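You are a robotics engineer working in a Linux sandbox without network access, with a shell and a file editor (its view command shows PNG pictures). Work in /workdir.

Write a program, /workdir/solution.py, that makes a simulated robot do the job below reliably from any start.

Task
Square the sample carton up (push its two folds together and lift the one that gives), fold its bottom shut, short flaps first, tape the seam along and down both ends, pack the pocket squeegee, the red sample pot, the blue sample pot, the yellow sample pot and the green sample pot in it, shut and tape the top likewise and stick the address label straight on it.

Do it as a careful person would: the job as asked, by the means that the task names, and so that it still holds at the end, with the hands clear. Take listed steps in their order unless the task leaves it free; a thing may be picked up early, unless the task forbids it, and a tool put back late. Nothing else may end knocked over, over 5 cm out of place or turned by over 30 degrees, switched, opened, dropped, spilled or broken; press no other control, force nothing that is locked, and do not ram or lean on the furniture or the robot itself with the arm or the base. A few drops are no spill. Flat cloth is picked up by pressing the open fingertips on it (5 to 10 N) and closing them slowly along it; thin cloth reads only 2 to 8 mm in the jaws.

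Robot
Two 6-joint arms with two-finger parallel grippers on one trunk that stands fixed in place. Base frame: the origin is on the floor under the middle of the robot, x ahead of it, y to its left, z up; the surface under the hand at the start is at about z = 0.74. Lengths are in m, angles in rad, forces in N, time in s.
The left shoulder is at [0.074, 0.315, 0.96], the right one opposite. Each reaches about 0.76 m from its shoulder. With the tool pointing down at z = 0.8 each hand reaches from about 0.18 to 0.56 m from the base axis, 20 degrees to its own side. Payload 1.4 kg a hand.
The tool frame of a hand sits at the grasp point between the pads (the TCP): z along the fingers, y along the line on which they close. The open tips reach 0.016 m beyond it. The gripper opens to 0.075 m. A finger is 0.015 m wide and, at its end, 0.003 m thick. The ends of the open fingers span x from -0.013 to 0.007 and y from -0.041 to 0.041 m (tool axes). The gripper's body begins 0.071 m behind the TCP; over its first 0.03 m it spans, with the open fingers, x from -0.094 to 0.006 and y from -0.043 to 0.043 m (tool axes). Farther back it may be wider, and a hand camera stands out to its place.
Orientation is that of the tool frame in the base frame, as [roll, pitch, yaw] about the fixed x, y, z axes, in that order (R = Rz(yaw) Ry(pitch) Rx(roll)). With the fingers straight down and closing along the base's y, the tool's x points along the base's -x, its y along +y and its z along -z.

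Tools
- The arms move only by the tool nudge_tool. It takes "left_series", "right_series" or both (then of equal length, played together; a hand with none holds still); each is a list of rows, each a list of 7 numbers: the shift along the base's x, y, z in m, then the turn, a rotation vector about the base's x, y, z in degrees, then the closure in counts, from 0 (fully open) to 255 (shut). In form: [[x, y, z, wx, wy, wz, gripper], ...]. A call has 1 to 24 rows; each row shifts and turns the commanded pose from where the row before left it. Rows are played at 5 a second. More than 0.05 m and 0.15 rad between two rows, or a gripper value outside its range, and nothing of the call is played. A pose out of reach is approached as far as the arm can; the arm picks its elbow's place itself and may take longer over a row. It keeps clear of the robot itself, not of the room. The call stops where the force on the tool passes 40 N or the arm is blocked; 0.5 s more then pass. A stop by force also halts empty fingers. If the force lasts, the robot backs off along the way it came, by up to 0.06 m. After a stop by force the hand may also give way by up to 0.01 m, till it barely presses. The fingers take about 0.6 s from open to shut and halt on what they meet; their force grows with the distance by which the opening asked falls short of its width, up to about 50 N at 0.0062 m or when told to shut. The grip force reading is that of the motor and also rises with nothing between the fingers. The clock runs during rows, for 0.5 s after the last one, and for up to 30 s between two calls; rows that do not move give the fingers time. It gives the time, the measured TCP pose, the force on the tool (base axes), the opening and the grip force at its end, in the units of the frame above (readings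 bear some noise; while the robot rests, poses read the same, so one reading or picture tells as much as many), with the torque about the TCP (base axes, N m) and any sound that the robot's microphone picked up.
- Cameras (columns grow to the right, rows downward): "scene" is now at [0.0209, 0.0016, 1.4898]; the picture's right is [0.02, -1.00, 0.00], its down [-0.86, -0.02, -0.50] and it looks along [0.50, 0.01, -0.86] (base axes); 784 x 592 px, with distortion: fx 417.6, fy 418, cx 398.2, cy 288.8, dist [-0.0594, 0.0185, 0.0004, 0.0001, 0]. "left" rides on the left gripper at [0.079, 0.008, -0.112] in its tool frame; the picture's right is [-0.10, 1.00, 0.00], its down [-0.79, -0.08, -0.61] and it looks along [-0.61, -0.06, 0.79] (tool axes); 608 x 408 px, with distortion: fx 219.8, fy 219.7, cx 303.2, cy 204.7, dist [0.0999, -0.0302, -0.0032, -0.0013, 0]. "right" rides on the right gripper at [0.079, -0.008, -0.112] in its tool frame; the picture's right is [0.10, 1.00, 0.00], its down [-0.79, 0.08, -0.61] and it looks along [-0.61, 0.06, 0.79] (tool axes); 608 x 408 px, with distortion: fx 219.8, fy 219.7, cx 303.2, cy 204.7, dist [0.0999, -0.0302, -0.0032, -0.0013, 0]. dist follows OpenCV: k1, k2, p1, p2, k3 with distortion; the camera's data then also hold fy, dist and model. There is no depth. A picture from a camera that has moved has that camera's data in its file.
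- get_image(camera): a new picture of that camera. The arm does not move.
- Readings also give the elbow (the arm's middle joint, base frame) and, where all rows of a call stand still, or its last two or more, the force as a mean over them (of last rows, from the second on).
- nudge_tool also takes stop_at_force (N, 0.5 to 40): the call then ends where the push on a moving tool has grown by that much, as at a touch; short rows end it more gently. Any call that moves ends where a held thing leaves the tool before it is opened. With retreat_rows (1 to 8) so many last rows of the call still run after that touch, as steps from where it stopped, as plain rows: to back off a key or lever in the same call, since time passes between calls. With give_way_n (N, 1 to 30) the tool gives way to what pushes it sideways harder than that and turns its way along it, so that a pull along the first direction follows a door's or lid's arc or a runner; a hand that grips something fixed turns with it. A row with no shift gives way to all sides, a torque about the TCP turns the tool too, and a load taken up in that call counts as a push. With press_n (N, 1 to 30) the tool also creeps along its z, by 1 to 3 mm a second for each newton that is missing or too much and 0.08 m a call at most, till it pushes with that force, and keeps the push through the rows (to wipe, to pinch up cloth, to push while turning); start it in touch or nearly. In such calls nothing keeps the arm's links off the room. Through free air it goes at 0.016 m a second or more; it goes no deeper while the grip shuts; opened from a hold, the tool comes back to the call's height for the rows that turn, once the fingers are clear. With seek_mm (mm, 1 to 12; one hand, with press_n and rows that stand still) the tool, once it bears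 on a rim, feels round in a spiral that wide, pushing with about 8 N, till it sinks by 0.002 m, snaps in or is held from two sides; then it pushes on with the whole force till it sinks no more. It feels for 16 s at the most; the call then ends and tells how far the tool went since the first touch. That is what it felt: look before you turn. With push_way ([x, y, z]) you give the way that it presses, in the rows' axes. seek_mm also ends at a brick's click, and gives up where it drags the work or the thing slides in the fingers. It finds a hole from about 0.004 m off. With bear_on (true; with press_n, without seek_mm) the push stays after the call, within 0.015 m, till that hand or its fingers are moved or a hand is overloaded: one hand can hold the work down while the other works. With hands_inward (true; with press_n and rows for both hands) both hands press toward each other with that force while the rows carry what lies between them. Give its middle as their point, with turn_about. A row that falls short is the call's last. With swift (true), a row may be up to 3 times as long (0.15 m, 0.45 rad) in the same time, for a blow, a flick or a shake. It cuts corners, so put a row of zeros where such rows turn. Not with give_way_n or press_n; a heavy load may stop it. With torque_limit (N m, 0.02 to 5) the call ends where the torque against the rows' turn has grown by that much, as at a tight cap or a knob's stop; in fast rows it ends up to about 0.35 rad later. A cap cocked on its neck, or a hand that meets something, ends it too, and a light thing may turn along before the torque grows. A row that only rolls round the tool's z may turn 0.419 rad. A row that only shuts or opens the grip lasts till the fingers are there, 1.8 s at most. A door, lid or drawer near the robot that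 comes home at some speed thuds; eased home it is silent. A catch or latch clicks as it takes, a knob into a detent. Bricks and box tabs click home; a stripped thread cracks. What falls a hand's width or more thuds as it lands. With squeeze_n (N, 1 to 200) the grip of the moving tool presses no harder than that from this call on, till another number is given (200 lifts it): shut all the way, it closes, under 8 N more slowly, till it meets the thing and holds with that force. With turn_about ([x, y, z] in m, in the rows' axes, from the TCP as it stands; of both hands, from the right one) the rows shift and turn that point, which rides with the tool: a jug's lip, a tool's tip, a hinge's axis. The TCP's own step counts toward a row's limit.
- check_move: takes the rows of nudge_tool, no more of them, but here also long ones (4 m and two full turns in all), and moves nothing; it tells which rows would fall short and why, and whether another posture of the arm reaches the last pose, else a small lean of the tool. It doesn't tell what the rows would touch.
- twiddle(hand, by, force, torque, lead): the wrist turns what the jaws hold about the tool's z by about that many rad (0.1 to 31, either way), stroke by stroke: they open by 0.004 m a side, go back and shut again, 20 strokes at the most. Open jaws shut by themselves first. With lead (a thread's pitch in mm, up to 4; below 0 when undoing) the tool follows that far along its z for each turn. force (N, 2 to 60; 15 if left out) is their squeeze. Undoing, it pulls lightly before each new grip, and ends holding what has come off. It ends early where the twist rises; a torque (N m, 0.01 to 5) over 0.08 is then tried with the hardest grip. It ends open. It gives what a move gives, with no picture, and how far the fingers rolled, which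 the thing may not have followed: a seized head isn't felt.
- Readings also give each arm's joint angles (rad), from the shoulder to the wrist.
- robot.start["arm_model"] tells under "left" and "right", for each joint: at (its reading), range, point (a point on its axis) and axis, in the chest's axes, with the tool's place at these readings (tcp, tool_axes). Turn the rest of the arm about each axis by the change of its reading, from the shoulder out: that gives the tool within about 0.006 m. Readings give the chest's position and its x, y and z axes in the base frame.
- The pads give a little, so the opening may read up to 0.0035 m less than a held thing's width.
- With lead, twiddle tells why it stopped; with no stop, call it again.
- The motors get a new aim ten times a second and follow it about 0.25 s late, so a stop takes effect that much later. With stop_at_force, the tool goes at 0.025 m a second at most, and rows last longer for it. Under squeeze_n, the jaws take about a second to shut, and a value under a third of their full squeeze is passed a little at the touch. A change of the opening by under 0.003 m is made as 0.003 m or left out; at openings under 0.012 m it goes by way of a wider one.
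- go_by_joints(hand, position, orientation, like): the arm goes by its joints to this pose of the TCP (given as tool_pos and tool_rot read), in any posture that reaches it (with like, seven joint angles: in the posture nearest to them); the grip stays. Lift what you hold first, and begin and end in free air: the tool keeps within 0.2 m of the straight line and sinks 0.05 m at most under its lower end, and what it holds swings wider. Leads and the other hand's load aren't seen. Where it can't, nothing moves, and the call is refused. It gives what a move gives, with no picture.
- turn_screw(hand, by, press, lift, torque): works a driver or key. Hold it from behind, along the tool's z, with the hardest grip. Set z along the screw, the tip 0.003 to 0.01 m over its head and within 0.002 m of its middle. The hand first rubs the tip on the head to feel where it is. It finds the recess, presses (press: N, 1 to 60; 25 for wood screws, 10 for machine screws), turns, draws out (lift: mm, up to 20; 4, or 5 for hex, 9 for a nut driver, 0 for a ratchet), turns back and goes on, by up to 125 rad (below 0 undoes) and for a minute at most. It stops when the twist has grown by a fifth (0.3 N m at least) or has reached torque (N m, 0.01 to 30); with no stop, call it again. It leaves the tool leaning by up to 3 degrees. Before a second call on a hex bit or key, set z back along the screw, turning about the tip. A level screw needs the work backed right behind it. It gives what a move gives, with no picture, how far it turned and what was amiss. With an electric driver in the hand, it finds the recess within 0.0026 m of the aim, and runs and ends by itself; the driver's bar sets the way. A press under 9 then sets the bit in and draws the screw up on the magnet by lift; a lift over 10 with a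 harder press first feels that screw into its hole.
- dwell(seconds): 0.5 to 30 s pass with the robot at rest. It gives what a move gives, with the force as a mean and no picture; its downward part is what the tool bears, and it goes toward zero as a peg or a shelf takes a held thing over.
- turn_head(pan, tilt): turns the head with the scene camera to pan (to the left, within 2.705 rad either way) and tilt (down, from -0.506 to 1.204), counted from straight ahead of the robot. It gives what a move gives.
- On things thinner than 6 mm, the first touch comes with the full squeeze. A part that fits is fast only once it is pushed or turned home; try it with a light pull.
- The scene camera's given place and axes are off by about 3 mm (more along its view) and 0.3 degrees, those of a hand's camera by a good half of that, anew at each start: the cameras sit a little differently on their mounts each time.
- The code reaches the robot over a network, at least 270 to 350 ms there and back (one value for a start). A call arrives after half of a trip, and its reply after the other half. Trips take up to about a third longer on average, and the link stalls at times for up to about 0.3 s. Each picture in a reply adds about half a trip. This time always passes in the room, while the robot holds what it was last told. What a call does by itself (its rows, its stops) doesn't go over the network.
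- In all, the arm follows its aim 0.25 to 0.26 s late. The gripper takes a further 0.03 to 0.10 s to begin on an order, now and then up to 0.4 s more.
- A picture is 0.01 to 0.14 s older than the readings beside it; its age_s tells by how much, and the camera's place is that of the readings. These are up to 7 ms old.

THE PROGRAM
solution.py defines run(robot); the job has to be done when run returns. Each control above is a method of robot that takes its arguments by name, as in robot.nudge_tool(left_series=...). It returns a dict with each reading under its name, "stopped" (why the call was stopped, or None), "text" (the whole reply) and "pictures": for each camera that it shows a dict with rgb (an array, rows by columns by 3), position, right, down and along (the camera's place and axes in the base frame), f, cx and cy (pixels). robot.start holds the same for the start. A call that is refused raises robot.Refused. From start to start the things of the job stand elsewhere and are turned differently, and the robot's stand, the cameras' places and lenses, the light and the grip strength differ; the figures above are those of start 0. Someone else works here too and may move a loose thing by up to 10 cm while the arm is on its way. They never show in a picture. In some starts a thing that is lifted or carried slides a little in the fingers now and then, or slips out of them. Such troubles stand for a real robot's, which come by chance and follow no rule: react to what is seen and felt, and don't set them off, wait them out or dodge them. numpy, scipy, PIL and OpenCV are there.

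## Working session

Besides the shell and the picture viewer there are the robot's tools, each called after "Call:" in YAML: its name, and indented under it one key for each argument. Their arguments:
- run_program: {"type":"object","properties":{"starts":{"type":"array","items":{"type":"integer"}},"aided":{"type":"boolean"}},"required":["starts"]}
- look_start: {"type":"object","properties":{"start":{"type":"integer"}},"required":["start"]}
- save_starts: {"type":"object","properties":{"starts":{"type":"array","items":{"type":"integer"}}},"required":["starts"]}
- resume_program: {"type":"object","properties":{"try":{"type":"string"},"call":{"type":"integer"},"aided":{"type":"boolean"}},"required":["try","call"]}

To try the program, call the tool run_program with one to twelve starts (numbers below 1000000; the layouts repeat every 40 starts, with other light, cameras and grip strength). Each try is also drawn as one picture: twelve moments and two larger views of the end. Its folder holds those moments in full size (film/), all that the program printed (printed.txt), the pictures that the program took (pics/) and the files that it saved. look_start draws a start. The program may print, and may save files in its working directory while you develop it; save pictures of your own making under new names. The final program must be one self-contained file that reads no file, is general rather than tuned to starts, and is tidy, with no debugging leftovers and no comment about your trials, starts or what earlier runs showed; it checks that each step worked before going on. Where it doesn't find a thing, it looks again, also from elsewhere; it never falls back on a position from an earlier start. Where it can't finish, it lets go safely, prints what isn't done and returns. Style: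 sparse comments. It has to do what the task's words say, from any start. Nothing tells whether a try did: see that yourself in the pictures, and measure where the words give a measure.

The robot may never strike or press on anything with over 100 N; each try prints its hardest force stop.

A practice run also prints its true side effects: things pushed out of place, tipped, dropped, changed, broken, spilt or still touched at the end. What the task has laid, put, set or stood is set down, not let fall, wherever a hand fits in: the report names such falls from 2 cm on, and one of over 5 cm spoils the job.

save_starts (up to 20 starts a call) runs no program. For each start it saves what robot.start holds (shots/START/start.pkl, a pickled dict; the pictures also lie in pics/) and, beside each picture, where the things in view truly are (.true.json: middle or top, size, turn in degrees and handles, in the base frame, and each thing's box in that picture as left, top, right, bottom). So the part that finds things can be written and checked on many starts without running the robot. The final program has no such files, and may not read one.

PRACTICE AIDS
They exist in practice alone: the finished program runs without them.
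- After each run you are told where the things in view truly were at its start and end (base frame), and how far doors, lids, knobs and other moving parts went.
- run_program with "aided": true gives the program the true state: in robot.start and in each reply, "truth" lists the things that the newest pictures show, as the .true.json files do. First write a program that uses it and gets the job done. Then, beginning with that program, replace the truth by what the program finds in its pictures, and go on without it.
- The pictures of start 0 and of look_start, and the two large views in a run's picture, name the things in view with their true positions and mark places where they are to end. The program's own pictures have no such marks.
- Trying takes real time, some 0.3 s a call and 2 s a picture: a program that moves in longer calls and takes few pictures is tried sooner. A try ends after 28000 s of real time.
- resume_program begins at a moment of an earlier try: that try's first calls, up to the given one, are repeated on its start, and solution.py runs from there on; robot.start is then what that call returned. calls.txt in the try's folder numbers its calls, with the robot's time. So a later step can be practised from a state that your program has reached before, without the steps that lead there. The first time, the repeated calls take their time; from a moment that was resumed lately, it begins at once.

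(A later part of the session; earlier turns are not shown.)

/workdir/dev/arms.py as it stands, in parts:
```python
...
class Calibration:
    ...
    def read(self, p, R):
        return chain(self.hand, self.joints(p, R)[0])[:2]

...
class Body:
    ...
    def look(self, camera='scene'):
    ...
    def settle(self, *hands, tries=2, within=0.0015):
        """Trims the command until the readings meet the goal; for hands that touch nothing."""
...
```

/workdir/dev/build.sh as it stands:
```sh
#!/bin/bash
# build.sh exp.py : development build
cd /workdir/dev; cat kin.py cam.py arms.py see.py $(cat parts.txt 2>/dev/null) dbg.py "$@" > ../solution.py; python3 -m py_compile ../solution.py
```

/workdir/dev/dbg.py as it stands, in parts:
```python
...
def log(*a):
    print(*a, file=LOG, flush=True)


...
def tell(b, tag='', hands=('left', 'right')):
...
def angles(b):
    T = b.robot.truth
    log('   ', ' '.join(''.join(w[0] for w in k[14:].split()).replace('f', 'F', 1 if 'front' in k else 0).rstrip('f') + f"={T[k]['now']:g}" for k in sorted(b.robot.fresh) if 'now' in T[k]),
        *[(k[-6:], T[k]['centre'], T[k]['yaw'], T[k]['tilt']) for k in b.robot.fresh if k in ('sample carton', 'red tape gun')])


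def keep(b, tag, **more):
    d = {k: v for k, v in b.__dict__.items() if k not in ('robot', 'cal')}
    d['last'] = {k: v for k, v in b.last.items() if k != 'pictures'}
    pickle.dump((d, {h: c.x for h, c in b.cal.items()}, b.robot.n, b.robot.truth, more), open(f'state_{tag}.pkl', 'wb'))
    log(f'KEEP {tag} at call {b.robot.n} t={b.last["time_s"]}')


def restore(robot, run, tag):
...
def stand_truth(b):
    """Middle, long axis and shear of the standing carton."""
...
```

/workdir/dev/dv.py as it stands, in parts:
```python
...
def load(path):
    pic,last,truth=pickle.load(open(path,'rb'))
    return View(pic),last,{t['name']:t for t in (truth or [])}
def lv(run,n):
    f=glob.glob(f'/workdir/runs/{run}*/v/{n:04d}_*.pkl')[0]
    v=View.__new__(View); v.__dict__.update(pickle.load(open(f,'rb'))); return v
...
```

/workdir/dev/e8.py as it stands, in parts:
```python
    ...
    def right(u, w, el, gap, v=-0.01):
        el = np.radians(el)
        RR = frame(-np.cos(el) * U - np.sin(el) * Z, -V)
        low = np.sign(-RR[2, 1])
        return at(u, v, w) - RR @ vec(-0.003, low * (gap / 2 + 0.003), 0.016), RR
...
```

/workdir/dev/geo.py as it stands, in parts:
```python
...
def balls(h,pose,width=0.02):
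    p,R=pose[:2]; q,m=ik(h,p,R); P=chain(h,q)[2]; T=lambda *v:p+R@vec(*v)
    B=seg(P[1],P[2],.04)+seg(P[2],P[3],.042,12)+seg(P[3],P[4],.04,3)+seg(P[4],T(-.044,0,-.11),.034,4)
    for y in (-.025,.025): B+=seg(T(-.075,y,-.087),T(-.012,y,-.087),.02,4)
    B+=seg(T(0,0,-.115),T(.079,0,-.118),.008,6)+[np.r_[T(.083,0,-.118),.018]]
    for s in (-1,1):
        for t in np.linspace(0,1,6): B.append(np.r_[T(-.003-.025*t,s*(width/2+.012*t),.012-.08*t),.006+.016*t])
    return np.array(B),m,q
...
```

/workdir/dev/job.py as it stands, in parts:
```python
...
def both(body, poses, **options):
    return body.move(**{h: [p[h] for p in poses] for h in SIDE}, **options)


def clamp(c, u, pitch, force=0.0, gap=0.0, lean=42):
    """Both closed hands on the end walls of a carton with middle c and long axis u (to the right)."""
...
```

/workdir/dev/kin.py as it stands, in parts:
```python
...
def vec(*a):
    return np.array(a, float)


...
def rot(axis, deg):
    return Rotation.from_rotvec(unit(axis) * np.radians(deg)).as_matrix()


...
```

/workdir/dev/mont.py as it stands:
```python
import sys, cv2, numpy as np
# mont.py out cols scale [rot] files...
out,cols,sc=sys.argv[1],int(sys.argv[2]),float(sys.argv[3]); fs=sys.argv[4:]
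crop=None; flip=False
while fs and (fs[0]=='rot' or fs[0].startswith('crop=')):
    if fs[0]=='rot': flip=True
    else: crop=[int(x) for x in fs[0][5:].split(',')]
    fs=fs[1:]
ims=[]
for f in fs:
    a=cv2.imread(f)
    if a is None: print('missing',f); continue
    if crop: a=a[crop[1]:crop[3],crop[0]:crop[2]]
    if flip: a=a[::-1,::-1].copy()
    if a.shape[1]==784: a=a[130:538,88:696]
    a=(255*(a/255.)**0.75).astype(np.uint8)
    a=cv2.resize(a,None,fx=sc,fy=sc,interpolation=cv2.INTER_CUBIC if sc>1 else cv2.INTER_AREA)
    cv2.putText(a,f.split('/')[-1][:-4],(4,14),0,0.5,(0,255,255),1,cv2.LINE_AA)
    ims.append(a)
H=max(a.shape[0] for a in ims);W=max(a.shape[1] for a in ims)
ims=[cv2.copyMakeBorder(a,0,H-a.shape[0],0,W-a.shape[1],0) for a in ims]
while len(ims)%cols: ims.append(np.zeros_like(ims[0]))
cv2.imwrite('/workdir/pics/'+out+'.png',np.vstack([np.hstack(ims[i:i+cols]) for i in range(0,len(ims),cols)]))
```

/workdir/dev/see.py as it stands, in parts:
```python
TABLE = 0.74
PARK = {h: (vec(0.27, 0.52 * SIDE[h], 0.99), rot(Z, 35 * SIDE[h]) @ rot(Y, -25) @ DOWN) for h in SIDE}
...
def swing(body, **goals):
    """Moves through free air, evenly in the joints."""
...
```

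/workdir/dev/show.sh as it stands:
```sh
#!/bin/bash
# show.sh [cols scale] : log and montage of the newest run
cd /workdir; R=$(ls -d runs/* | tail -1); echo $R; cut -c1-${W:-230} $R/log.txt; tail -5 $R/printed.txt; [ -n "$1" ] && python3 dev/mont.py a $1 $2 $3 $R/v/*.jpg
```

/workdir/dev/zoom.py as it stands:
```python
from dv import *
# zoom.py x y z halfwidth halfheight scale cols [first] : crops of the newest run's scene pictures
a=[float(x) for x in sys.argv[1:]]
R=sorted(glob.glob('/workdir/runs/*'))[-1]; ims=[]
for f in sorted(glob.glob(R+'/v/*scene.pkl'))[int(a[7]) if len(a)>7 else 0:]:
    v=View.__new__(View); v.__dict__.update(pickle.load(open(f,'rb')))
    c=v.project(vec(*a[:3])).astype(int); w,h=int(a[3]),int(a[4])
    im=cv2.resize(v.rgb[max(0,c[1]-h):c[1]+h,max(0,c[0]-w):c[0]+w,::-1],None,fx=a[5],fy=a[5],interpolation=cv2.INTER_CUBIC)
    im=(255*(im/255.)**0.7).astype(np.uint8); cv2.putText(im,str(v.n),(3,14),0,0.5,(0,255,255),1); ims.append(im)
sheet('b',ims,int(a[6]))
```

```bash
cd /workdir/dev; ./show.sh; python3 zoom.py 0.43 -0.09 0.9 130 110 1.5 4; R=$(ls -d ../runs/* | tail -1); python3 - <<E
import cv2,glob,numpy as np
a=cv2.imread('/workdir/pics/b.png'); b=cv2.imread(glob.glob('$R/v/*right.jpg')[0]); b=cv2.resize(b,None,fx=1.5,fy=1.5)
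b=cv2.copyMakeBorder(b,0,0,0,a.shape[1]-b.shape[1],0); cv2.imwrite('/workdir/pics/b.png',np.vstack([a,b]))
E
```

```text
runs/040_start16
#221 0.020 0.012 15.555555555555555 [-2.6  0.1  0.4] roller [36. -1. 16.] lag [16. -1.  4.] F [1. 1. 5.] Fl [-1. -1. 12.] l [-78.  65.   8.]
  #222 nudge_tool ['heard: rip']
#222 0.000 0.012 17.77777777777778 [-2.6  0.1  0.3] roller [-2. -1. 16.] lag [-2. -1.  4.] F [1. 1. 5.] Fl [-0.  0. 12.] l [-78.  64.   8.]
  #223 nudge_tool ['heard: rip']
#223 -0.020 0.012 20.0 [-1.8  0.9  0.1] roller [-18.  -2.  16.] lag [ 2. -2.  4.] F [1. 2. 8.] Fl [ 0.  0. 11.] l [-78.  65.   8.]
  #224 nudge_tool ['heard: rip']
#224 -0.040 0.012 25.0 [-1.6  0.9  0. ] roller [-41.  -1.  15.] lag [-1. -1.  3.] F [ 0. -0.  5.] Fl [-1.  1. 12.] l [-78.  64.   8.]
  #225 nudge_tool ['heard: rip']
#225 -0.060 0.012 30.0 [-1.2  1.2 -0.1] roller [-60.  -1.  14.] lag [-0. -1.  2.] F [ 1. -1.  6.] Fl [-1. -0. 12.] l [-78.  64.   8.]
  #226 nudge_tool ['heard: rip']
#226 -0.080 0.012 35.0 [-0.8  1.4 -0.1] roller [-81.  -1.  14.] lag [-1. -1.  2.] F [ 0. -0.  4.] Fl [-1.  0. 12.] l [-78.  64.   8.]
#227 -0.095 0.012 38.75 [-0.4  1.8 -0.2] roller [-94.  -1.  14.] lag [ 1. -1.  2.] F [ 2. -2.  2.] Fl [-1.  0. 11.] l [-78.  64.   8.]
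KEEP edge at call 227 t=506.0
#229 over roller [-128.    1.   15.] lag [1. 1. 1.] F [ 1. -3. -6.] Fl [-1.  0. 12.] l [-78.  64.   8.]
#231 beside roller [-127.    0.  -11.] lag [0. 0. 1.] F [ 4. -2. -4.] Fl [-1. -0. 12.] l [-78.  64.   8.]
#233 -0.121 -0.012 47 [-0.2 -0.2  0.5] roller [-122.    1.  -15.] lag [-1.  1. -3.] F [-4.  1. -4.] Fl [-1. -1. 11.] l [-78.  64.   8.]
  #234 nudge_tool ['heard: rip']
#234 -0.121 -0.012 47 [-0.4 -0.7  0.8] roller [-120.   -0.  -13.] lag [ 1. -0. -1.] F [-5. -0. -5.] Fl [-0. -1. 11.] l [-78.  65.   8.]
#235 -0.121 -0.024 47 [0.7 0.3 0. ] roller [-120.    0.  -19.] lag [1. 0. 5.] F [-4.  1. -2.] Fl [-1.  0. 11.] l [-78.  65.   8.]
  #236 nudge_tool ['heard: rip']
#236 -0.121 -0.036 47 [ 0.4  0.1 -0. ] roller [-120.    1.  -35.] lag [1. 1. 1.] F [-3. -1. -2.] Fl [-1. -1. 10.] l [-78.  65.   8.]
  #237 nudge_tool ['heard: rip']
#237 -0.121 -0.048 47 [ 0.3 -0.   0. ] roller [-120.    1.  -48.] lag [ 1.  1. -0.] F [-3. -0. -1.] Fl [-0.  0. 11.] l [-78.  65.   8.]
#238 -0.121 -0.058 47 [ 0.5  0.2 -0. ] roller [-119.   -0.  -58.] lag [ 2. -0. -0.] F [ 1. -3. -5.] Fl [-0. -0. 11.] l [-78.  65.   8.]
    bb=90.4 bw=91.2 Fb=90.4 lb=92.4 lt=1.2 lw=88.8 rb=92 ('carton', [0.391, -0.131, 0.866], -41.0, 90) ('pe gun', [0.299, 0.051, 0.987], -43.0, 90)
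KEEP down at call 239 t=521.8
#240 -0.121 -0.058 42 [1.1 0.2 0.3] roller [-117.   -3.  -60.] lag [ 4. -3. -2.] F [-4.  2. -4.] Fl [-2. -1. 11.] l [-78.  65.   8.]
  #241 nudge_tool ['heard: snap']
#241 -0.121 -0.058 37 [ 1.5  0.2 -0.1] roller [-118.    2.  -54.] lag [3. 2. 4.] F [-6.  2. -3.] Fl [-2. -2. 11.] l [-78.  65.   8.]
#242 -0.121 -0.058 32 [ 1.8  0.9 -1.3] roller [-120.    7.  -48.] lag [ 1.  7. 10.] F [-5. -2. -2.] Fl [-1. -2. 11.] l [-77.  65.   8.]
#243 (-0.123, -0.058, 32) roller [-129.    5.  -56.] lag [-6.  5.  2.] F [ 1. -2. -5.] Fl [-1.  0. 12.] l [-77.  65.   8.]
#244 (-0.14400000000000002, -0.05, 30) roller [-144.   -2.  -55.] lag [ 0. -2. -5.] F [ 2. -2. -5.] Fl [-2. -1. 11.] l [-78.  65.   8.]
#245 (-0.14400000000000002, 0.0, 22) roller [-144.   -1.   -6.] lag [-0. -1. -6.] F [-1.  0. -8.] Fl [-1. -1. 12.] l [-78.  65.   8.]
#246 (-0.139, 0.06, 15) roller [-140.   -1.   56.] lag [-1. -1. -4.] F [-1. -1. -6.] Fl [-2. -0. 11.] l [-78.  65.   8.]
    bb=90.4 bw=91.2 Fb=90.4 lb=91.7 lt=1.2 lw=88.8 rb=92 ('carton', [0.391, -0.131, 0.866], -41.0, 90) ('pe gun', [0.602, -0.232, 1.124], -46.0, 90)
#255 t=558.2 above | l [272. 521. 989.] lag [ 2.  1. -1.] [ 0.1 -0.1  0. ] F [2. 1. 1.] w 0.0 | r [ 353. -578.  781.] lag [-1.  0. -2.] [ 0.   0.2 -0.1] F [ 1.  1. -3.] w 21.7
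#256 t=559.7 down | l [272. 521. 989.] lag [ 2.  1. -1.] [ 0.1 -0.1  0. ] F [1. 2. 0.] w 0.0 | r [ 355. -579.  765.] lag [ 1. -1.  2.] [-0.5 -0.5 -0. ] F [-1.  1. -2.] w 21.7
#257 t=560.7 unloaded | l [272. 521. 989.] lag [ 2.  1. -1.] [ 0.1 -0.1 -0.1] F [2. 1. 0.] w 0.0 | r [ 354. -580.  764.] lag [-1. -1.  1.] [-0.1 -0.4 -0.2] F [ 3. -2. -2.] w 21.7
     ('carton', [0.39, -0.13, 0.866], -41.0, 90) ('pe gun', [0.405, -0.547, 0.769], 15.0, 0)
KEEP taped at call 260 t=565.3
eye pose margin 0.37 [ 0.5032 -0.2371  0.9337]
```

View /workdir/pics/b.png

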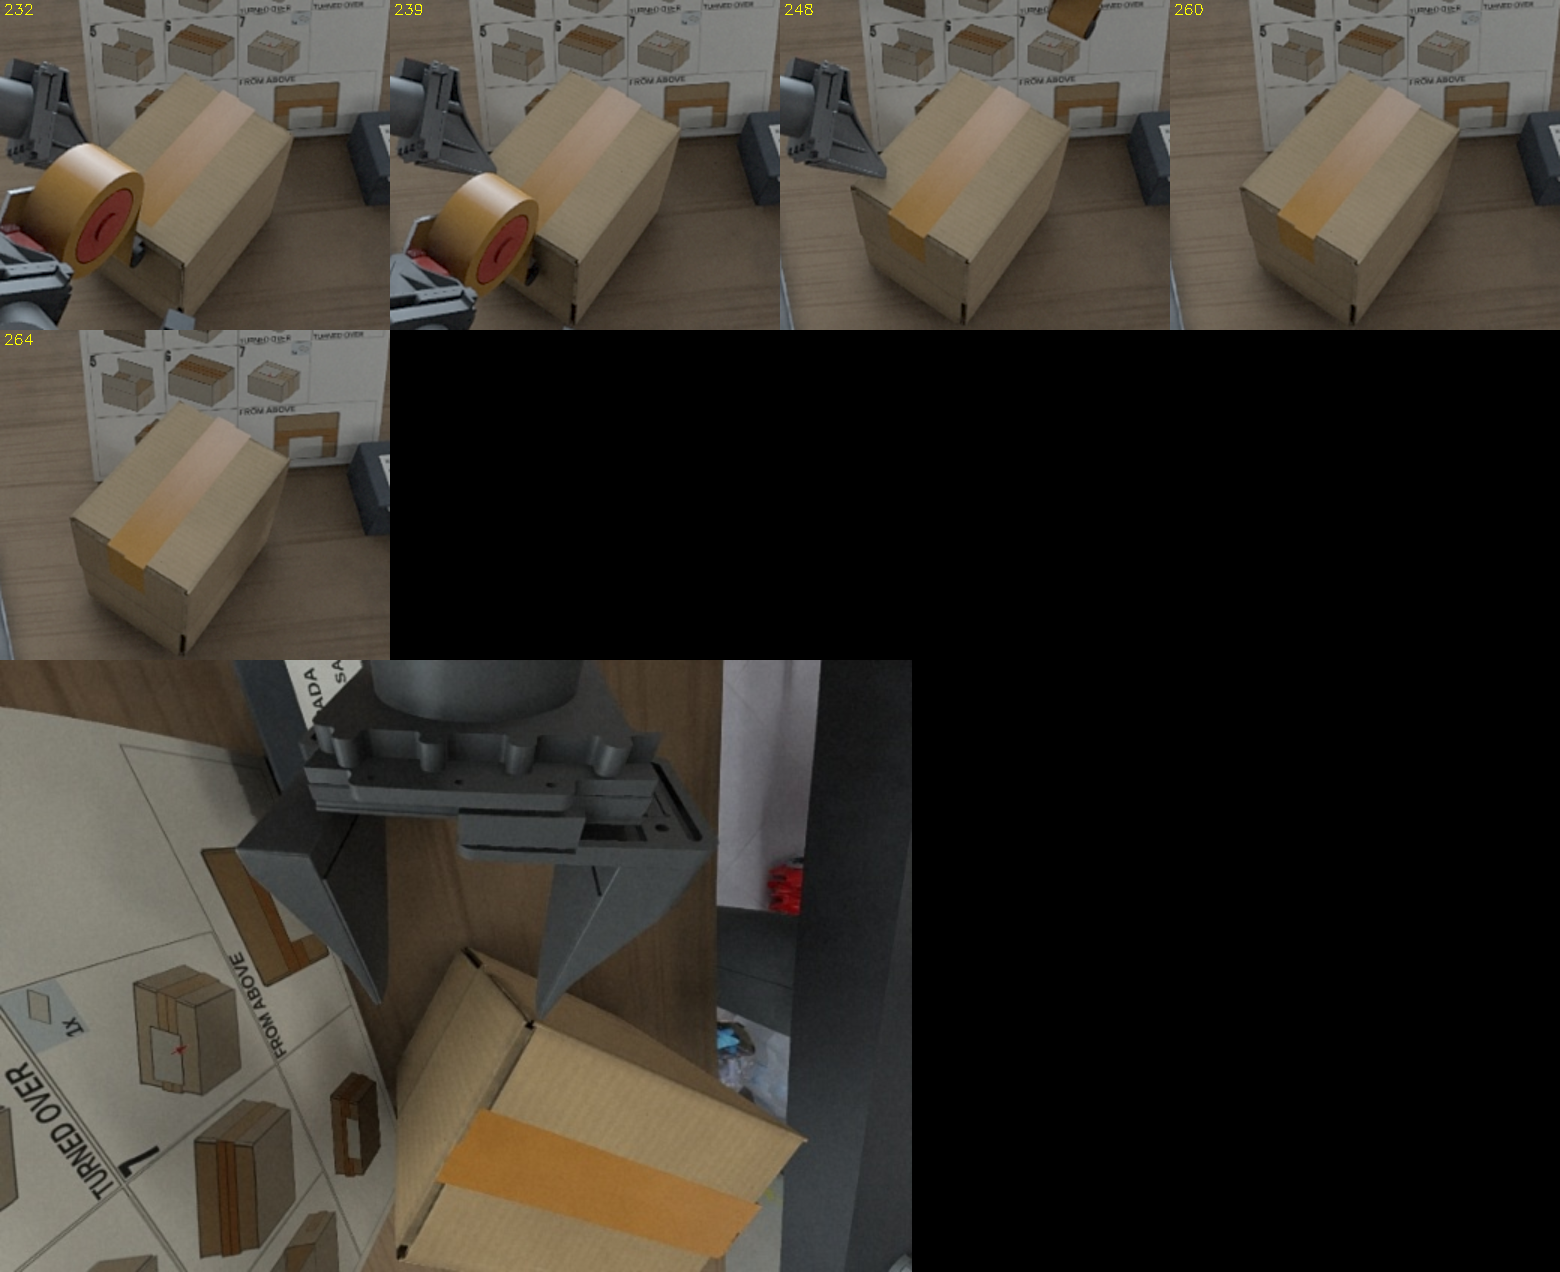

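```bash
cd /workdir/dev
sed -n 25,48p e19.py; cat e20.py; grep -v "^    " ../runs/033_start16/log.txt | tail -22 | cut -c1-200; grep -v "^    " ../runs/034_start16/log.txt | head -22 | cut -c1-200
```

```text
    tell(b, 'gripped'); b.look(); angles(b)
    b.load['right'] = (3.7, GRIP.T @ (vec(0.015, 0, 0) - GRIP_AT))
    b.move(right=[(g + 0.03 * Z, R), (g + vec(0, 0.05, 0.25), rot(Z, 25) @ GRIP)], step=0.02)
    tell(b, 'lifted'); b.look(); angles(b)
    swing(b, right=rolling(RIM + 0.2 * U + 0.08 * Z, upright_gun(U, 5)))
    b.settle('right')
    gtell(b, 'over'); b.look(); angles(b)
    b.move(right=rolling(RIM + 0.14 * U - 0.05 * Z, upright_gun(U, 5)), step=0.02); b.settle('right')
    gtell(b, 'beside'); b.look(); angles(b)
    keep(b, 'beside')
    def go(s, z, lean, f):
        b.follow([{'right': rolling(RIM + s * U + z * Z, upright_gun(U, lean), f)}], yielding=('right',), step=0.01)
        gtell(b, f'{s:.3f} {z:.3f}')
    for z in (-0.05, -0.05, -0.035, -0.02, -0.005):
        go(0.121, z, 5, -5 * U)
    b.look(); angles(b)
    for a in (30, 60, 90):
        n = U * np.cos(np.radians(a)) + Z * np.sin(np.radians(a))
        go(0.107 + 0.013 * (n @ U), -0.001 + 0.013 * n[2], 5 + a / 9, -5 * n)
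    for s in (0.09, 0.07, 0.05, 0.03):
        go(s, 0.012, 15, -8 * Z)
    b.look(); angles(b)
    log(b.robot.fresh)
    keep(b, 'half')


def gtell(b, tag):
    r, G = roller_now(b)
    p, R = b.aim('right')
    r0 = p + R @ GRIP.T @ (ROLLER - GRIP_AT)
    C = np.column_stack([U, np.cross(Z, U), Z])
    log(f'#{b.robot.n} {tag} roller {((r - RIM) @ C * 1000).round()} lag {((r - r0) @ C * 1000).round()} F {(b.force("right") @ C).round()} extra {(b.extra("right") @ C).round(1)} w {b.width("right") * 1000:.1f} Fl {(b.force("left") @ C).round()}')


U, RIM = rot(Z, -62) @ X, vec(0.4595, -0.068, 0.919)


def run(robot):
    b, m = restore(robot, '034_start16', 'end')
    W = np.cross(Z, U)
    def at(s, z, lean, f):
        return rolling(RIM + (s - 0.006) * U + (z - 0.007) * Z - 0.005 * W, upright_gun(U, lean), f)
    def go(*way, **kw):
        b.move(right=[at(*w) for w in way], step=0.005, turn=0.05, **kw)
        gtell(b, str(way[-1][:3]))
    go((-0.09, 0.012, 55, -4 * Z))
    go((-0.1, 0.012, 55, -4 * Z))
    go((-0.108, 0.008, 55, -3 * Z + U))
    b.look(); angles(b)
    for z, s in ((-0.01, -0.112), (-0.025, -0.105), (-0.04, -0.098), (-0.055, -0.091)):
        go((s, z, 55, 1.0 * U))
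        b.look(); angles(b)
    go((-0.16, -0.055, 55, 0 * U))
    go((-0.22, -0.02, 55, 0 * U))
    b.move(right=rolling(RIM - 0.15 * U + 0.09 * Z, upright_gun(U, 20)))
    b.move(right=rolling(RIM + 0.1 * U + 0.09 * Z, upright_gun(U, 10)))
    b.look()
KEEP beside at call 199 t=452.6
  #200 nudge_tool ['heard: rip']
#200 0.121 -0.050 roller [114.  -2. -50.] lag [-7. -2. -0.] F [ 6.  2. -3.] extra [-1.5 -1.8  1.2] w 21.9 Fl [-3. -0. 19.]
#201 0.121 -0.050 roller [114.  -1. -50.] lag [-7. -1.  0.] F [ 7.  1. -4.] extra [-1.5 -1.5  1.1] w 21.9 Fl [-4.  1. 21.]
  #202 nudge_tool ['heard: rip']
#202 0.121 -0.035 roller [114.  -2. -42.] lag [-7. -2. -7.] F [ 4. -0. -7.] extra [-1.6 -1.9  1.7] w 21.9 Fl [-3.  1. 20.]
  #203 nudge_tool ['heard: rip']
#203 0.121 -0.020 roller [114.  -1. -22.] lag [-7. -1. -2.] F [ 6. -1. -6.] extra [-1.7 -2.8  2. ] w 21.9 Fl [-4.  0. 19.]
  #204 nudge_tool ['heard: rip']
#204 0.121 -0.005 roller [105.   6.   2.] lag [-16.   6.   7.] F [ 4.  0. -2.] extra [-2.2 -2.8  1.5] w 21.9 Fl [-3. -0. 19.]
  #206 nudge_tool ['heard: rip']
#206 0.118 0.005 roller [65. -3.  5.] lag [-53.  -3.  -1.] F [ 1. -1. -1.] extra [-2.1  0.5 -0.7] w 21.9 Fl [-3.  1. 19.]
  #207 nudge_tool ['heard: rip']
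#207 0.114 0.010 roller [82.  6.  4.] lag [-32.   6.  -6.] F [1. 2. 4.] extra [ 1.3  1.3 -1.9] w 21.9 Fl [-3.  1. 20.]
  #208 nudge_tool ['heard: rip, snap']
#208 0.107 0.012 roller [122. -48. -44.] lag [ 15. -48. -56.] F [ 1. -2. -3.] extra [ 2.2 13.1 -3.5] w 21.9 Fl [-3.  1. 20.]
#209 0.090 0.012 roller [121. -31. -68.] lag [ 31. -31. -80.] F [ 4.  2. -1.] extra [-0.2 14.7 -3.2] w 21.9 Fl [-3.  1. 19.]
#210 0.070 0.012 roller [118. -33. -66.] lag [ 48. -33. -78.] F [ 7. -0. -3.] extra [-3.6 14.3 -2.7] w 21.9 Fl [-3. -1. 19.]
#211 0.050 0.012 roller [114. -37. -64.] lag [ 64. -37. -76.] F [12.  1. -2.] extra [-6.9 13.1 -2.2] w 21.9 Fl [-3. -0. 18.]
#212 0.030 0.012 roller [103. -42. -63.] lag [ 73. -42. -75.] F [15. -4. -6.] extra [-9.  11.9 -1.7] w 22.3 Fl [-5. -1. 20.]
['sample carton', 'pocket squeegee', 'sample carton inside', 'red sample pot', 'blue sample pot', 'yellow sample pot', 'green sample pot', 'address label', 'sample carton left bottom flap', 'sample ca
KEEP half at call 213 t=471.8
  #200 nudge_tool ['heard: rip']
#200 (0.121, -0.05, 5) roller [114.  -4. -56.] lag [-1.  1.  1.] F [ 4.  1. -2.] extra [-0.6 -0.6  0.8] w 21.9 Fl [-3.  0. 20.]
  #201 nudge_tool ['heard: rip']
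#201 (0.121, -0.02, 5) roller [115.  -2. -25.] lag [-0.  3.  2.] F [ 1. -2. -7.] extra [-0.6 -0.9  0.8] w 21.9 Fl [-2. -1. 20.]
  #202 nudge_tool ['heard: rip']
#202 (0.121, -0.003, 5) roller [111.   2.  -0.] lag [-4.  7. 10.] F [ 0. -1. -7.] extra [-0.6 -1.   0.8] w 21.9 Fl [-3. -1. 20.]
#203 (0.121, 0.016, 8) roller [95.  1. 13.] lag [-20.   6.   4.] F [ 0.  0. -5.] extra [-0.6 -1.1  0.8] w 21.9 Fl [-2. -1. 19.]
#204 (0.095, 0.016, 12) roller [75. -4.  9.] lag [-14.   1.   0.] F [ 3.  5. -1.] extra [-0.6 -1.3  0.8] w 21.9 Fl [-3. -1. 19.]
  #205 nudge_tool ['heard: rip']
#205 (0.09, 0.012, 15) roller [71. -7.  4.] lag [-13.  -2.  -1.] F [1. 1. 4.] extra [-0.6 -1.3  0.8] w 21.9 Fl [-3.  0. 19.]
  #207 nudge_tool ['heard: rip']
#207 (0.06, 0.012, 15) roller [50. -7.  3.] lag [-4. -2. -2.] F [1. 2. 5.] extra [-0.6 -1.4  0.8] w 21.9 Fl [-3. -0. 19.]
  #208 nudge_tool ['heard: rip']
#208 (0.03, 0.012, 15) roller [ 24. -10.   2.] lag [-0. -5. -3.] F [ 2. -2.  4.] extra [-0.6 -1.5  0.8] w 21.9 Fl [-2. -0. 19.]
KEEP half at call 209 t=469.6
  #213 nudge_tool ['heard: rip, rip']
#213 (-0.02, 0.012, 25) roller [-32.  -7.   3.] lag [-6. -2. -2.] F [ 1. -0.  3.] extra [-0.5 -1.4  0.9] w 21.9 Fl [-0.  1.  1.]
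  #214 nudge_tool ['heard: rip, rip, rip']
#214 (-0.08, 0.012, 50) roller [-93.  -3.   5.] lag [-7.  2. -0.] F [ 3. -2.  3.] extra [-0.5 -0.6  0.9] w 21.9 Fl [-0.  1.  1.]
KEEP end at call 215 t=486.3
#216 (-0.1, 0.012, 55) roller [-120.   -3.   -8.] lag [-14.   2. -13.] F [ 4. -3. -6.] extra [-0.5 -0.5  0.9] w 21.9 Fl [1. 1. 0.]
#217 (-0.125, 0.01, 55) roller [-149.    1.   -6.] lag [-18.   6.  -9.] F [ 3. -0. -3.] extra [-0.5 -0.5  0.9] w 21.9 Fl [-1.  2.  0.]
```

```bash
cd /workdir/dev; python3 - <<'E'
import cv2,glob
fs=['../runs/039_start16/v/0174_scene.jpg','../runs/039_start16/v/0221_scene.jpg','../runs/039_start16/v/0165_scene.jpg','../runs/040_start16/v/0264_scene.jpg']
import numpy as np
ims=[cv2.imread(f) for f in fs]
ims=[(255*(i/255.)**0.65).astype(np.uint8) for i in ims]
cv2.imwrite('../pics/a.png',np.vstack([np.hstack(ims[:2]),np.hstack(ims[2:])]))
E
cat ../shots/16/pics/000_scene.true.json | python3 -c "
import json,sys
for t in json.load(sys.stdin)['things']:
    if 'carton' not in t['name']: print(t)
"
```

```text
{'name': 'pocket squeegee', 'centre': [0.456, 0.258, 0.755], 'size': [0.09, 0.054, 0.022], 'yaw': 105.0, 'tilt': 0, 'foot_top_z': [0.744, 0.766], 'box': [221, 262, 271, 301]}
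{'name': 'red sample pot', 'centre': [0.387, 0.2, 0.765], 'size': [0.054, 0.054, 0.042], 'yaw': 90.0, 'tilt': 0, 'foot_top_z': [0.744, 0.786], 'box': [255, 290, 288, 324]}
{'name': 'blue sample pot', 'centre': [0.37, 0.285, 0.765], 'size': [0.054, 0.054, 0.042], 'yaw': 99.0, 'tilt': 0, 'foot_top_z': [0.744, 0.786], 'box': [208, 302, 244, 336]}
{'name': 'yellow sample pot', 'centre': [0.304, 0.183, 0.765], 'size': [0.054, 0.054, 0.042], 'yaw': 108.0, 'tilt': 0, 'foot_top_z': [0.744, 0.786], 'box': [261, 330, 297, 366]}
{'name': 'green sample pot', 'centre': [0.287, 0.268, 0.765], 'size': [0.054, 0.054, 0.042], 'yaw': 117.0, 'tilt': 0, 'foot_top_z': [0.744, 0.786], 'box': [212, 343, 251, 380]}
{'name': 'address label', 'centre': [0.483, -0.394, 0.815], 'size': [0.076, 0.114, 0.0], 'yaw': -91.0, 'tilt': 0, 'foot_top_z': [0.814, 0.816], 'box': [551, 211, 602, 250]}
{'name': 'goods tray', 'centre': [0.379, 0.243, 0.746], 'size': [0.17, 0.25, 0.012], 'yaw': 102.0, 'tilt': 0, 'foot_top_z': [0.74, 0.752], 'box': [202, 253, 309, 393]}
```

View /workdir/pics/a.png

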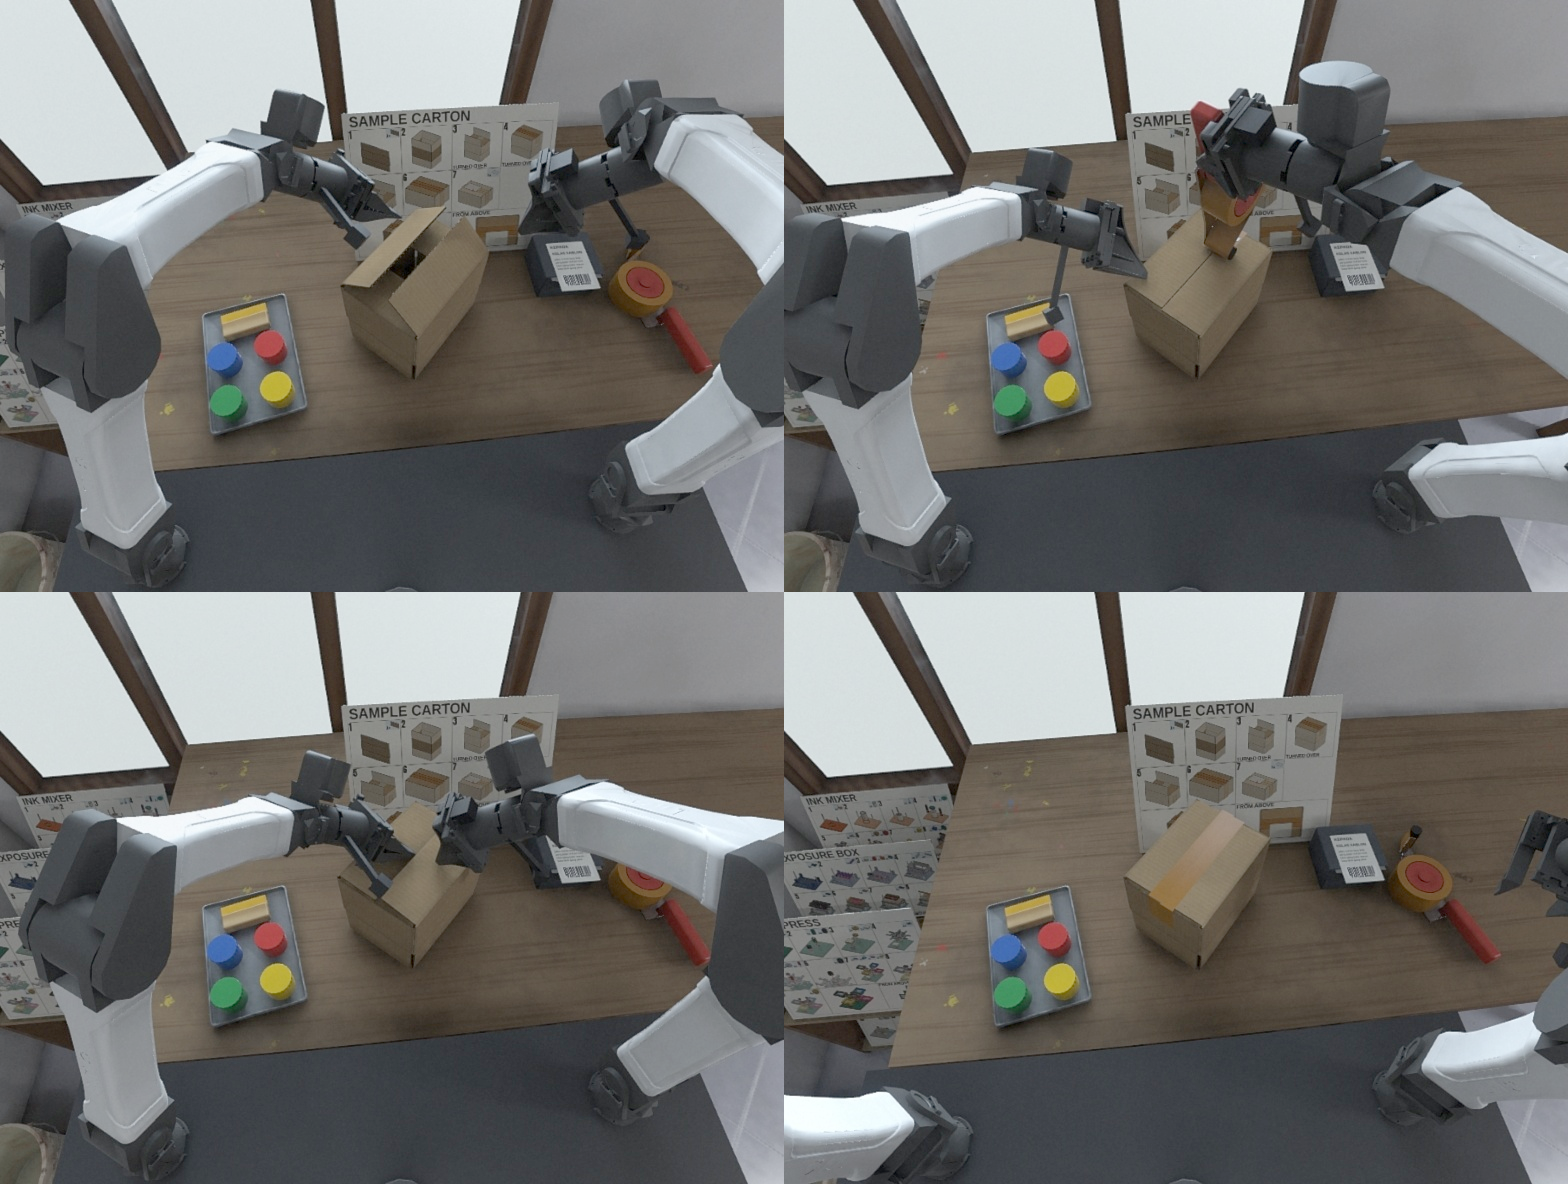

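```bash
cd /workdir/dev; python3 - <<'E'
s=open('job.py').read()
s+='''

def flip(body, c, u, c1, below, ahead):
    """Rolls the carton a quarter turn forward; its middle is so far from the lower and the forward side."""
    first, last, u1 = 66, -22, -Y
    c, c1 = vec(*c[:2], TABLE + below), vec(*c1[:2], TABLE + ahead)
    swing(body, **clamp(vec(*c[:2], 1.02), u, 50, 0, 0.04, 15))
    both(body, [clamp(c + 0.04 * Z, u, first, 0, 0.03), clamp(c, u, first, 0, 0.02)])
    body.settle('left', 'right')
    both(body, [clamp(c, u, first), clamp(c, u, first, 6)], step=0.008, rest=2)
    tell(body, 'clamped')
    way = [clamp(c + 0.02 * Z, u, first, 6)]
    for a in np.linspace(0, first - last, 12):
        height = below * np.cos(np.radians(a)) + ahead * np.sin(np.radians(a)) + np.interp(a, (0, 60, 88), (0.02, 0.016, 0.006))
        way.append(clamp(vec(*c1[:2], TABLE + height), u1, first - a, 6))
    both(body, way, step=0.02, turn=0.08)
    tell(body, 'turned'); body.look(); angles(body)
    both(body, [clamp(c1 - 0.002 * Z, u1, last, 6), clamp(c1, u1, last), clamp(c1, u1, last, 0, 0.03)], step=0.008)
    both(body, [clamp(c1 + 0.03 * Z, u1, 20, 0, 0.04), clamp(vec(*c1[:2], 1.02), u1, 50, 0, 0.05, 15)])
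'''
open('job.py','w').write(s)
E
cat > e25.py <<'E'


def walls(b):
    P = stand_truth(b); log({k: v for k, v in P.items()})
    T = b.robot.truth
    L = [vec(*T[k]['centre']) for k in b.robot.fresh if k.endswith('wall') or k == 'sample carton']
    log([(k, T[k]['centre'], T[k].get('yaw')) for k in b.robot.fresh if k.endswith(('wall', 'carton', 'inside'))])


def run(robot):
    b, m = restore(robot, '040_start16', 'taped')
    flip(b, vec(0.44, -0.072, 0), rot(Z, -41) @ X, vec(0.41, -0.08, 0), 0.126, 0.0785)
    swing(b, **PARK)
    b.look(); angles(b); walls(b)
    keep(b, 'lying')
    flip(b, vec(0.41, -0.08, 0), -Y, vec(0.41, -0.08, 0), 0.0785, 0.057)
    swing(b, **PARK)
    b.look(); angles(b); walls(b)
    keep(b, 'upright')
E
./build.sh e25.py
```

```text
(no output)
```

Call:
resume_program:
  try: "040_start16"
  call: 260
  aided: true

```text
start 16: the program ran to its end; ended at 630 s after 24 calls; force stops 0; side effects: none; picture: runs/041_start16/film.png
truly, at the start (base frame, m): sample carton middle [0.407, -0.03, 0.742], turned -85.0 degrees; pocket squeegee middle [0.456, 0.258, 0.755], turned 105.0 degrees; sample carton inside top [0.363, -0.034, 0.818], turned -85.0 degrees; red sample pot middle [0.387, 0.2, 0.765], turned 90.0 degrees; blue sample pot middle [0.37, 0.285, 0.765], turned 99.0 degrees; yellow sample pot middle [0.304, 0.183, 0.765], turned 108.0 degrees; green sample pot middle [0.287, 0.268, 0.765], turned 117.0 degrees; address label middle [0.483, -0.394, 0.815], turned -91.0 degrees; sample carton front bottom flap middle [0.319, -0.038, 0.742], turned to 0.0 degrees (shut 90.0, open 0.0); sample carton left bottom flap middle [0.32, -0.007, 0.748], turned to 0.0 degrees (shut 90.0, open 0.0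); sample carton back bottom flap middle [0.331, -0.187, 0.751], turned to 0.0 degrees (shut 90.0, open 0.0); goods tray middle [0.379, 0.243, 0.746], turned 102.0 degrees; sample carton left wall middle [0.405, 0.0, 0.748], turned to 2.0 degrees (shut 90.0, open 0.0); sample carton back wall middle [0.419, -0.18, 0.751], turned to 178.0 degrees (shut 90.0, open 0.0); sample carton left top flap middle [0.49, 0.006, 0.748], turned to 0.0 degrees (shut 90.0, open 0.0); sample carton front top flap middle [0.496, -0.023, 0.742], turned to 0.0 degrees (shut 90.0, open 0.0)
truly, at the end (base frame, m): sample carton middle [0.494, -0.056, 0.792], turned -79.0 degrees; pocket squeegee middle [0.456, 0.258, 0.755], turned 105.0 degrees; red sample pot middle [0.387, 0.2, 0.765], turned 90.0 degrees; blue sample pot middle [0.37, 0.285, 0.765], turned 99.0 degrees; yellow sample pot middle [0.326, 0.186, 0.765], turned 101.0 degrees; green sample pot middle [0.287, 0.268, 0.765], turned 117.0 degrees; address label middle [0.483, -0.394, 0.815], turned -91.0 degrees; red tape gun middle [0.405, -0.547, 0.769], turned 15.0 degrees; label feeder middle [0.509, -0.394, 0.777], turned -91.0 degrees; goods tray middle [0.379, 0.243, 0.746], turned 102.0 degrees; sample carton right top flap middle [0.439, -0.177, 0.877], turned to -0.0 degrees (shut 90.0, open 0.0); sample carton right wall middle [0.439, -0.177, 0.792], turned to 88.8 degrees (shut 90.0, open 0.0)
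truly, parts that move: sample carton front bottom flap turns from 90 (shut) to 0 (open) degrees: 0 at the start, 0 to 90.5 on the way, 90.3 at the end; sample carton left bottom flap turns from 90 (shut) to 0 (open) degrees: 0 at the start, 0 to 92.9 on the way, 90.4 at the end; sample carton back bottom flap turns from 90 (shut) to 0 (open) degrees: 0 at the start, 0 to 90.4 on the way, 90.3 at the end; sample carton left wall turns from 90 (shut) to 0 (open) degrees: 2 at the start, 2 to 88.9 on the way, 88.8 at the end; sample carton back wall turns from 90 (shut) to 0 (open) degrees: 178 at the start, 91.2 to 178 on the way, 91.2 at the end; sample carton left top flap turns from 90 (shut) to 0 (open) degrees: 0 at the start, 0 to 1.3 on the way, 1.3 at the end; sample carton front top flap turns from 90 (shut) to 0 (open) degrees: 0 at the start, 0 to 1 on the way, 0.4 at the end; sample carton right bottom flap turns from 90 (shut) to 0 (open) degrees: 91.9 at the start, 90.5 to 92 on the way, 90.5 at the end
```

```bash
cd /workdir/dev; W=400 ./show.sh; python3 zoom.py 0.41 -0.08 0.83 130 110 1.5 4
```

```text
runs/041_start16
  !! #261 left margin 0.01 at 25/26 j4 [0.317 0.017 1.028]
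  !! #263 right margin -0.27 at 0/2 j4 [ 0.544 -0.178  0.908]
  #263 nudge_tool ["left hand out of reach, approached as far as the arm can: row 7 (row 7: the arm would meet the robot's body; short by 0.004 m and 0.0 rad)"]
  !! #264 right margin 0.06 at 0/1 j4 [ 0.536 -0.172  0.868]
  !! #265 right margin 0.06 at 0/1 j4 [ 0.536 -0.172  0.868]
#266 t=580.5 clamped | l [344.   3. 866.] lag [ 1.  7. -2.] [ 2.  -0.2  0.8] F [-6.  9.  1.] w 0.0 | r [ 545. -163.  898.] lag [25. -4. 29.] [-0.2 -7.4 -0.4] F [ 6. -5.  0.] w 69.0
#268 t=589.4 turned | l [405.  45. 831.] lag [ -6.   7. -11.] [ 2.5  0.4 -0.9] F [-6.  7. -2.] w 0.0 | r [ 440. -200.  879.] lag [28. -2. 38.] [ 0.5 -4.6  5.9] F [-10.  -5.   2.] w 69.3
    bb=90.4 bw=91.2 Fb=90.4 Ft=0.4 lb=91.1 lt=1.3 lw=88.8 rt=-0 rw=88.8 ('carton', [0.418, -0.048, 0.916], -82.0, 166)
    rt=-0 rw=88.8 ('carton', [0.42, -0.063, 0.895], -84.0, 180) ('pe gun', [0.405, -0.547, 0.769], 15.0, 0)
{'right': array([ 0.43 , -0.171,  0.819]), 'front': array([ 0.42 , -0.063,  0.895])}
[('sample carton', [0.42, -0.063, 0.895], -84.0), ('sample carton right wall', [0.43, -0.171, 0.819], None)]
KEEP lying at call 273 t=600.3
#278 t=612.4 clamped | l [405.  48. 821.] lag [ 7. 10. -0.] [ 1.3 -0.5  3.1] F [ 0. 10.  2.] w 0.0 | r [ 424. -211.  851.] lag [ 27. -13.  31.] [-2.1 -5.9 -0.8] F [  1. -10.  -1.] w 68.8
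#279 t=618.2 turned | l [398.  41. 818.] lag [-14.   3.   0.] [ 3.7  2.4 -1.1] F [-6.  7. -1.] w 0.0 | r [ 474. -203.  831.] lag [62. -5. 13.] [ 4.3 -7.6 -2.2] F [-8. -4.  2.] w 69.3
    bb=90.3 Fb=90.3 lb=90.5 lt=1.3 lw=88.8 rb=90.7 rt=-0 rw=88.8 ('carton', [0.497, -0.052, 0.817], -75.0, 97)
    rt=-0 rw=88.8 ('carton', [0.494, -0.056, 0.792], -79.0, 90) ('pe gun', [0.405, -0.547, 0.769], 15.0, 0)
{'right': array([ 0.439, -0.177,  0.792]), 'front': array([ 0.494, -0.056,  0.792])}
[('sample carton', [0.494, -0.056, 0.792], -79.0), ('sample carton right wall', [0.439, -0.177, 0.792], None)]
KEEP upright at call 284 t=629.4
```

View /workdir/pics/b.png

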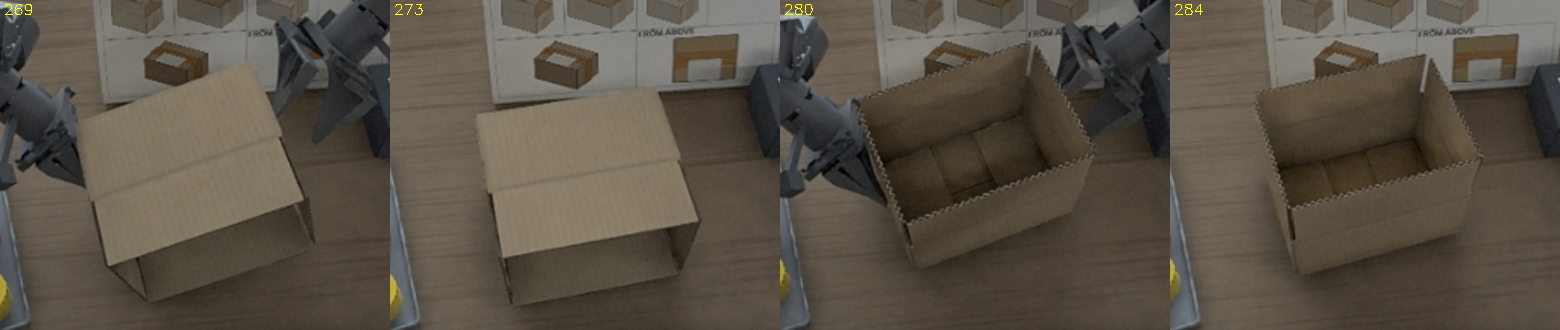

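```bash
cd /workdir/dev; python3 - <<'E'
from geo import *
for n in (269,273,280,284):
    v=lv('041',n); print(n,v.truth.get('yellow sample pot',{}).get('centre'))
for c,u,p,g in ((vec(.44,-.072,.866),rot(Z,-41)@X,66,0.02),(vec(.41,-.08,.8185),-Y,66,0.02),(vec(.41,-.08,.8185),-Y,-22,0.03),(vec(.41,-.08,.797),-Y,-22,0.03)):
    P=clamp(c,u,p,0,g)['left']; B=balls('left',P,0)[0]
    k=np.argmin(B[:,2]-B[:,3]); print(B[k].round(3), (P[0]+P[1]@vec(.079,0,-.112)).round(3))
E
ls ../runs/041_start16/ ../runs/041_start16/film
```

```text
269 [0.304, 0.183, 0.765]
273 [0.304, 0.183, 0.765]
280 [0.326, 0.186, 0.765]
284 [0.326, 0.186, 0.765]
[ 0.193 -0.025  0.828  0.018] [ 0.2   -0.023  0.83 ]
[0.284 0.137 0.781 0.018] [0.289 0.133 0.782]
[0.411 0.06  0.822 0.006] [0.37  0.143 0.938]
[0.411 0.06  0.8   0.006] [0.37  0.143 0.916]
../runs/041_start16/:
calls.txt
film
film.png
log.txt
pics
printed.txt
raw.pkl
solution.py
state_lying.pkl
state_upright.pkl
v

../runs/041_start16/film:
00_480s.png
01_506s.png
02_533s.png
03_533s.png
04_563s.png
05_566s.png
06_590s.png
07_601s.png
08_619s.png
09_619s.png
10_630s.png
11_630s.png
```

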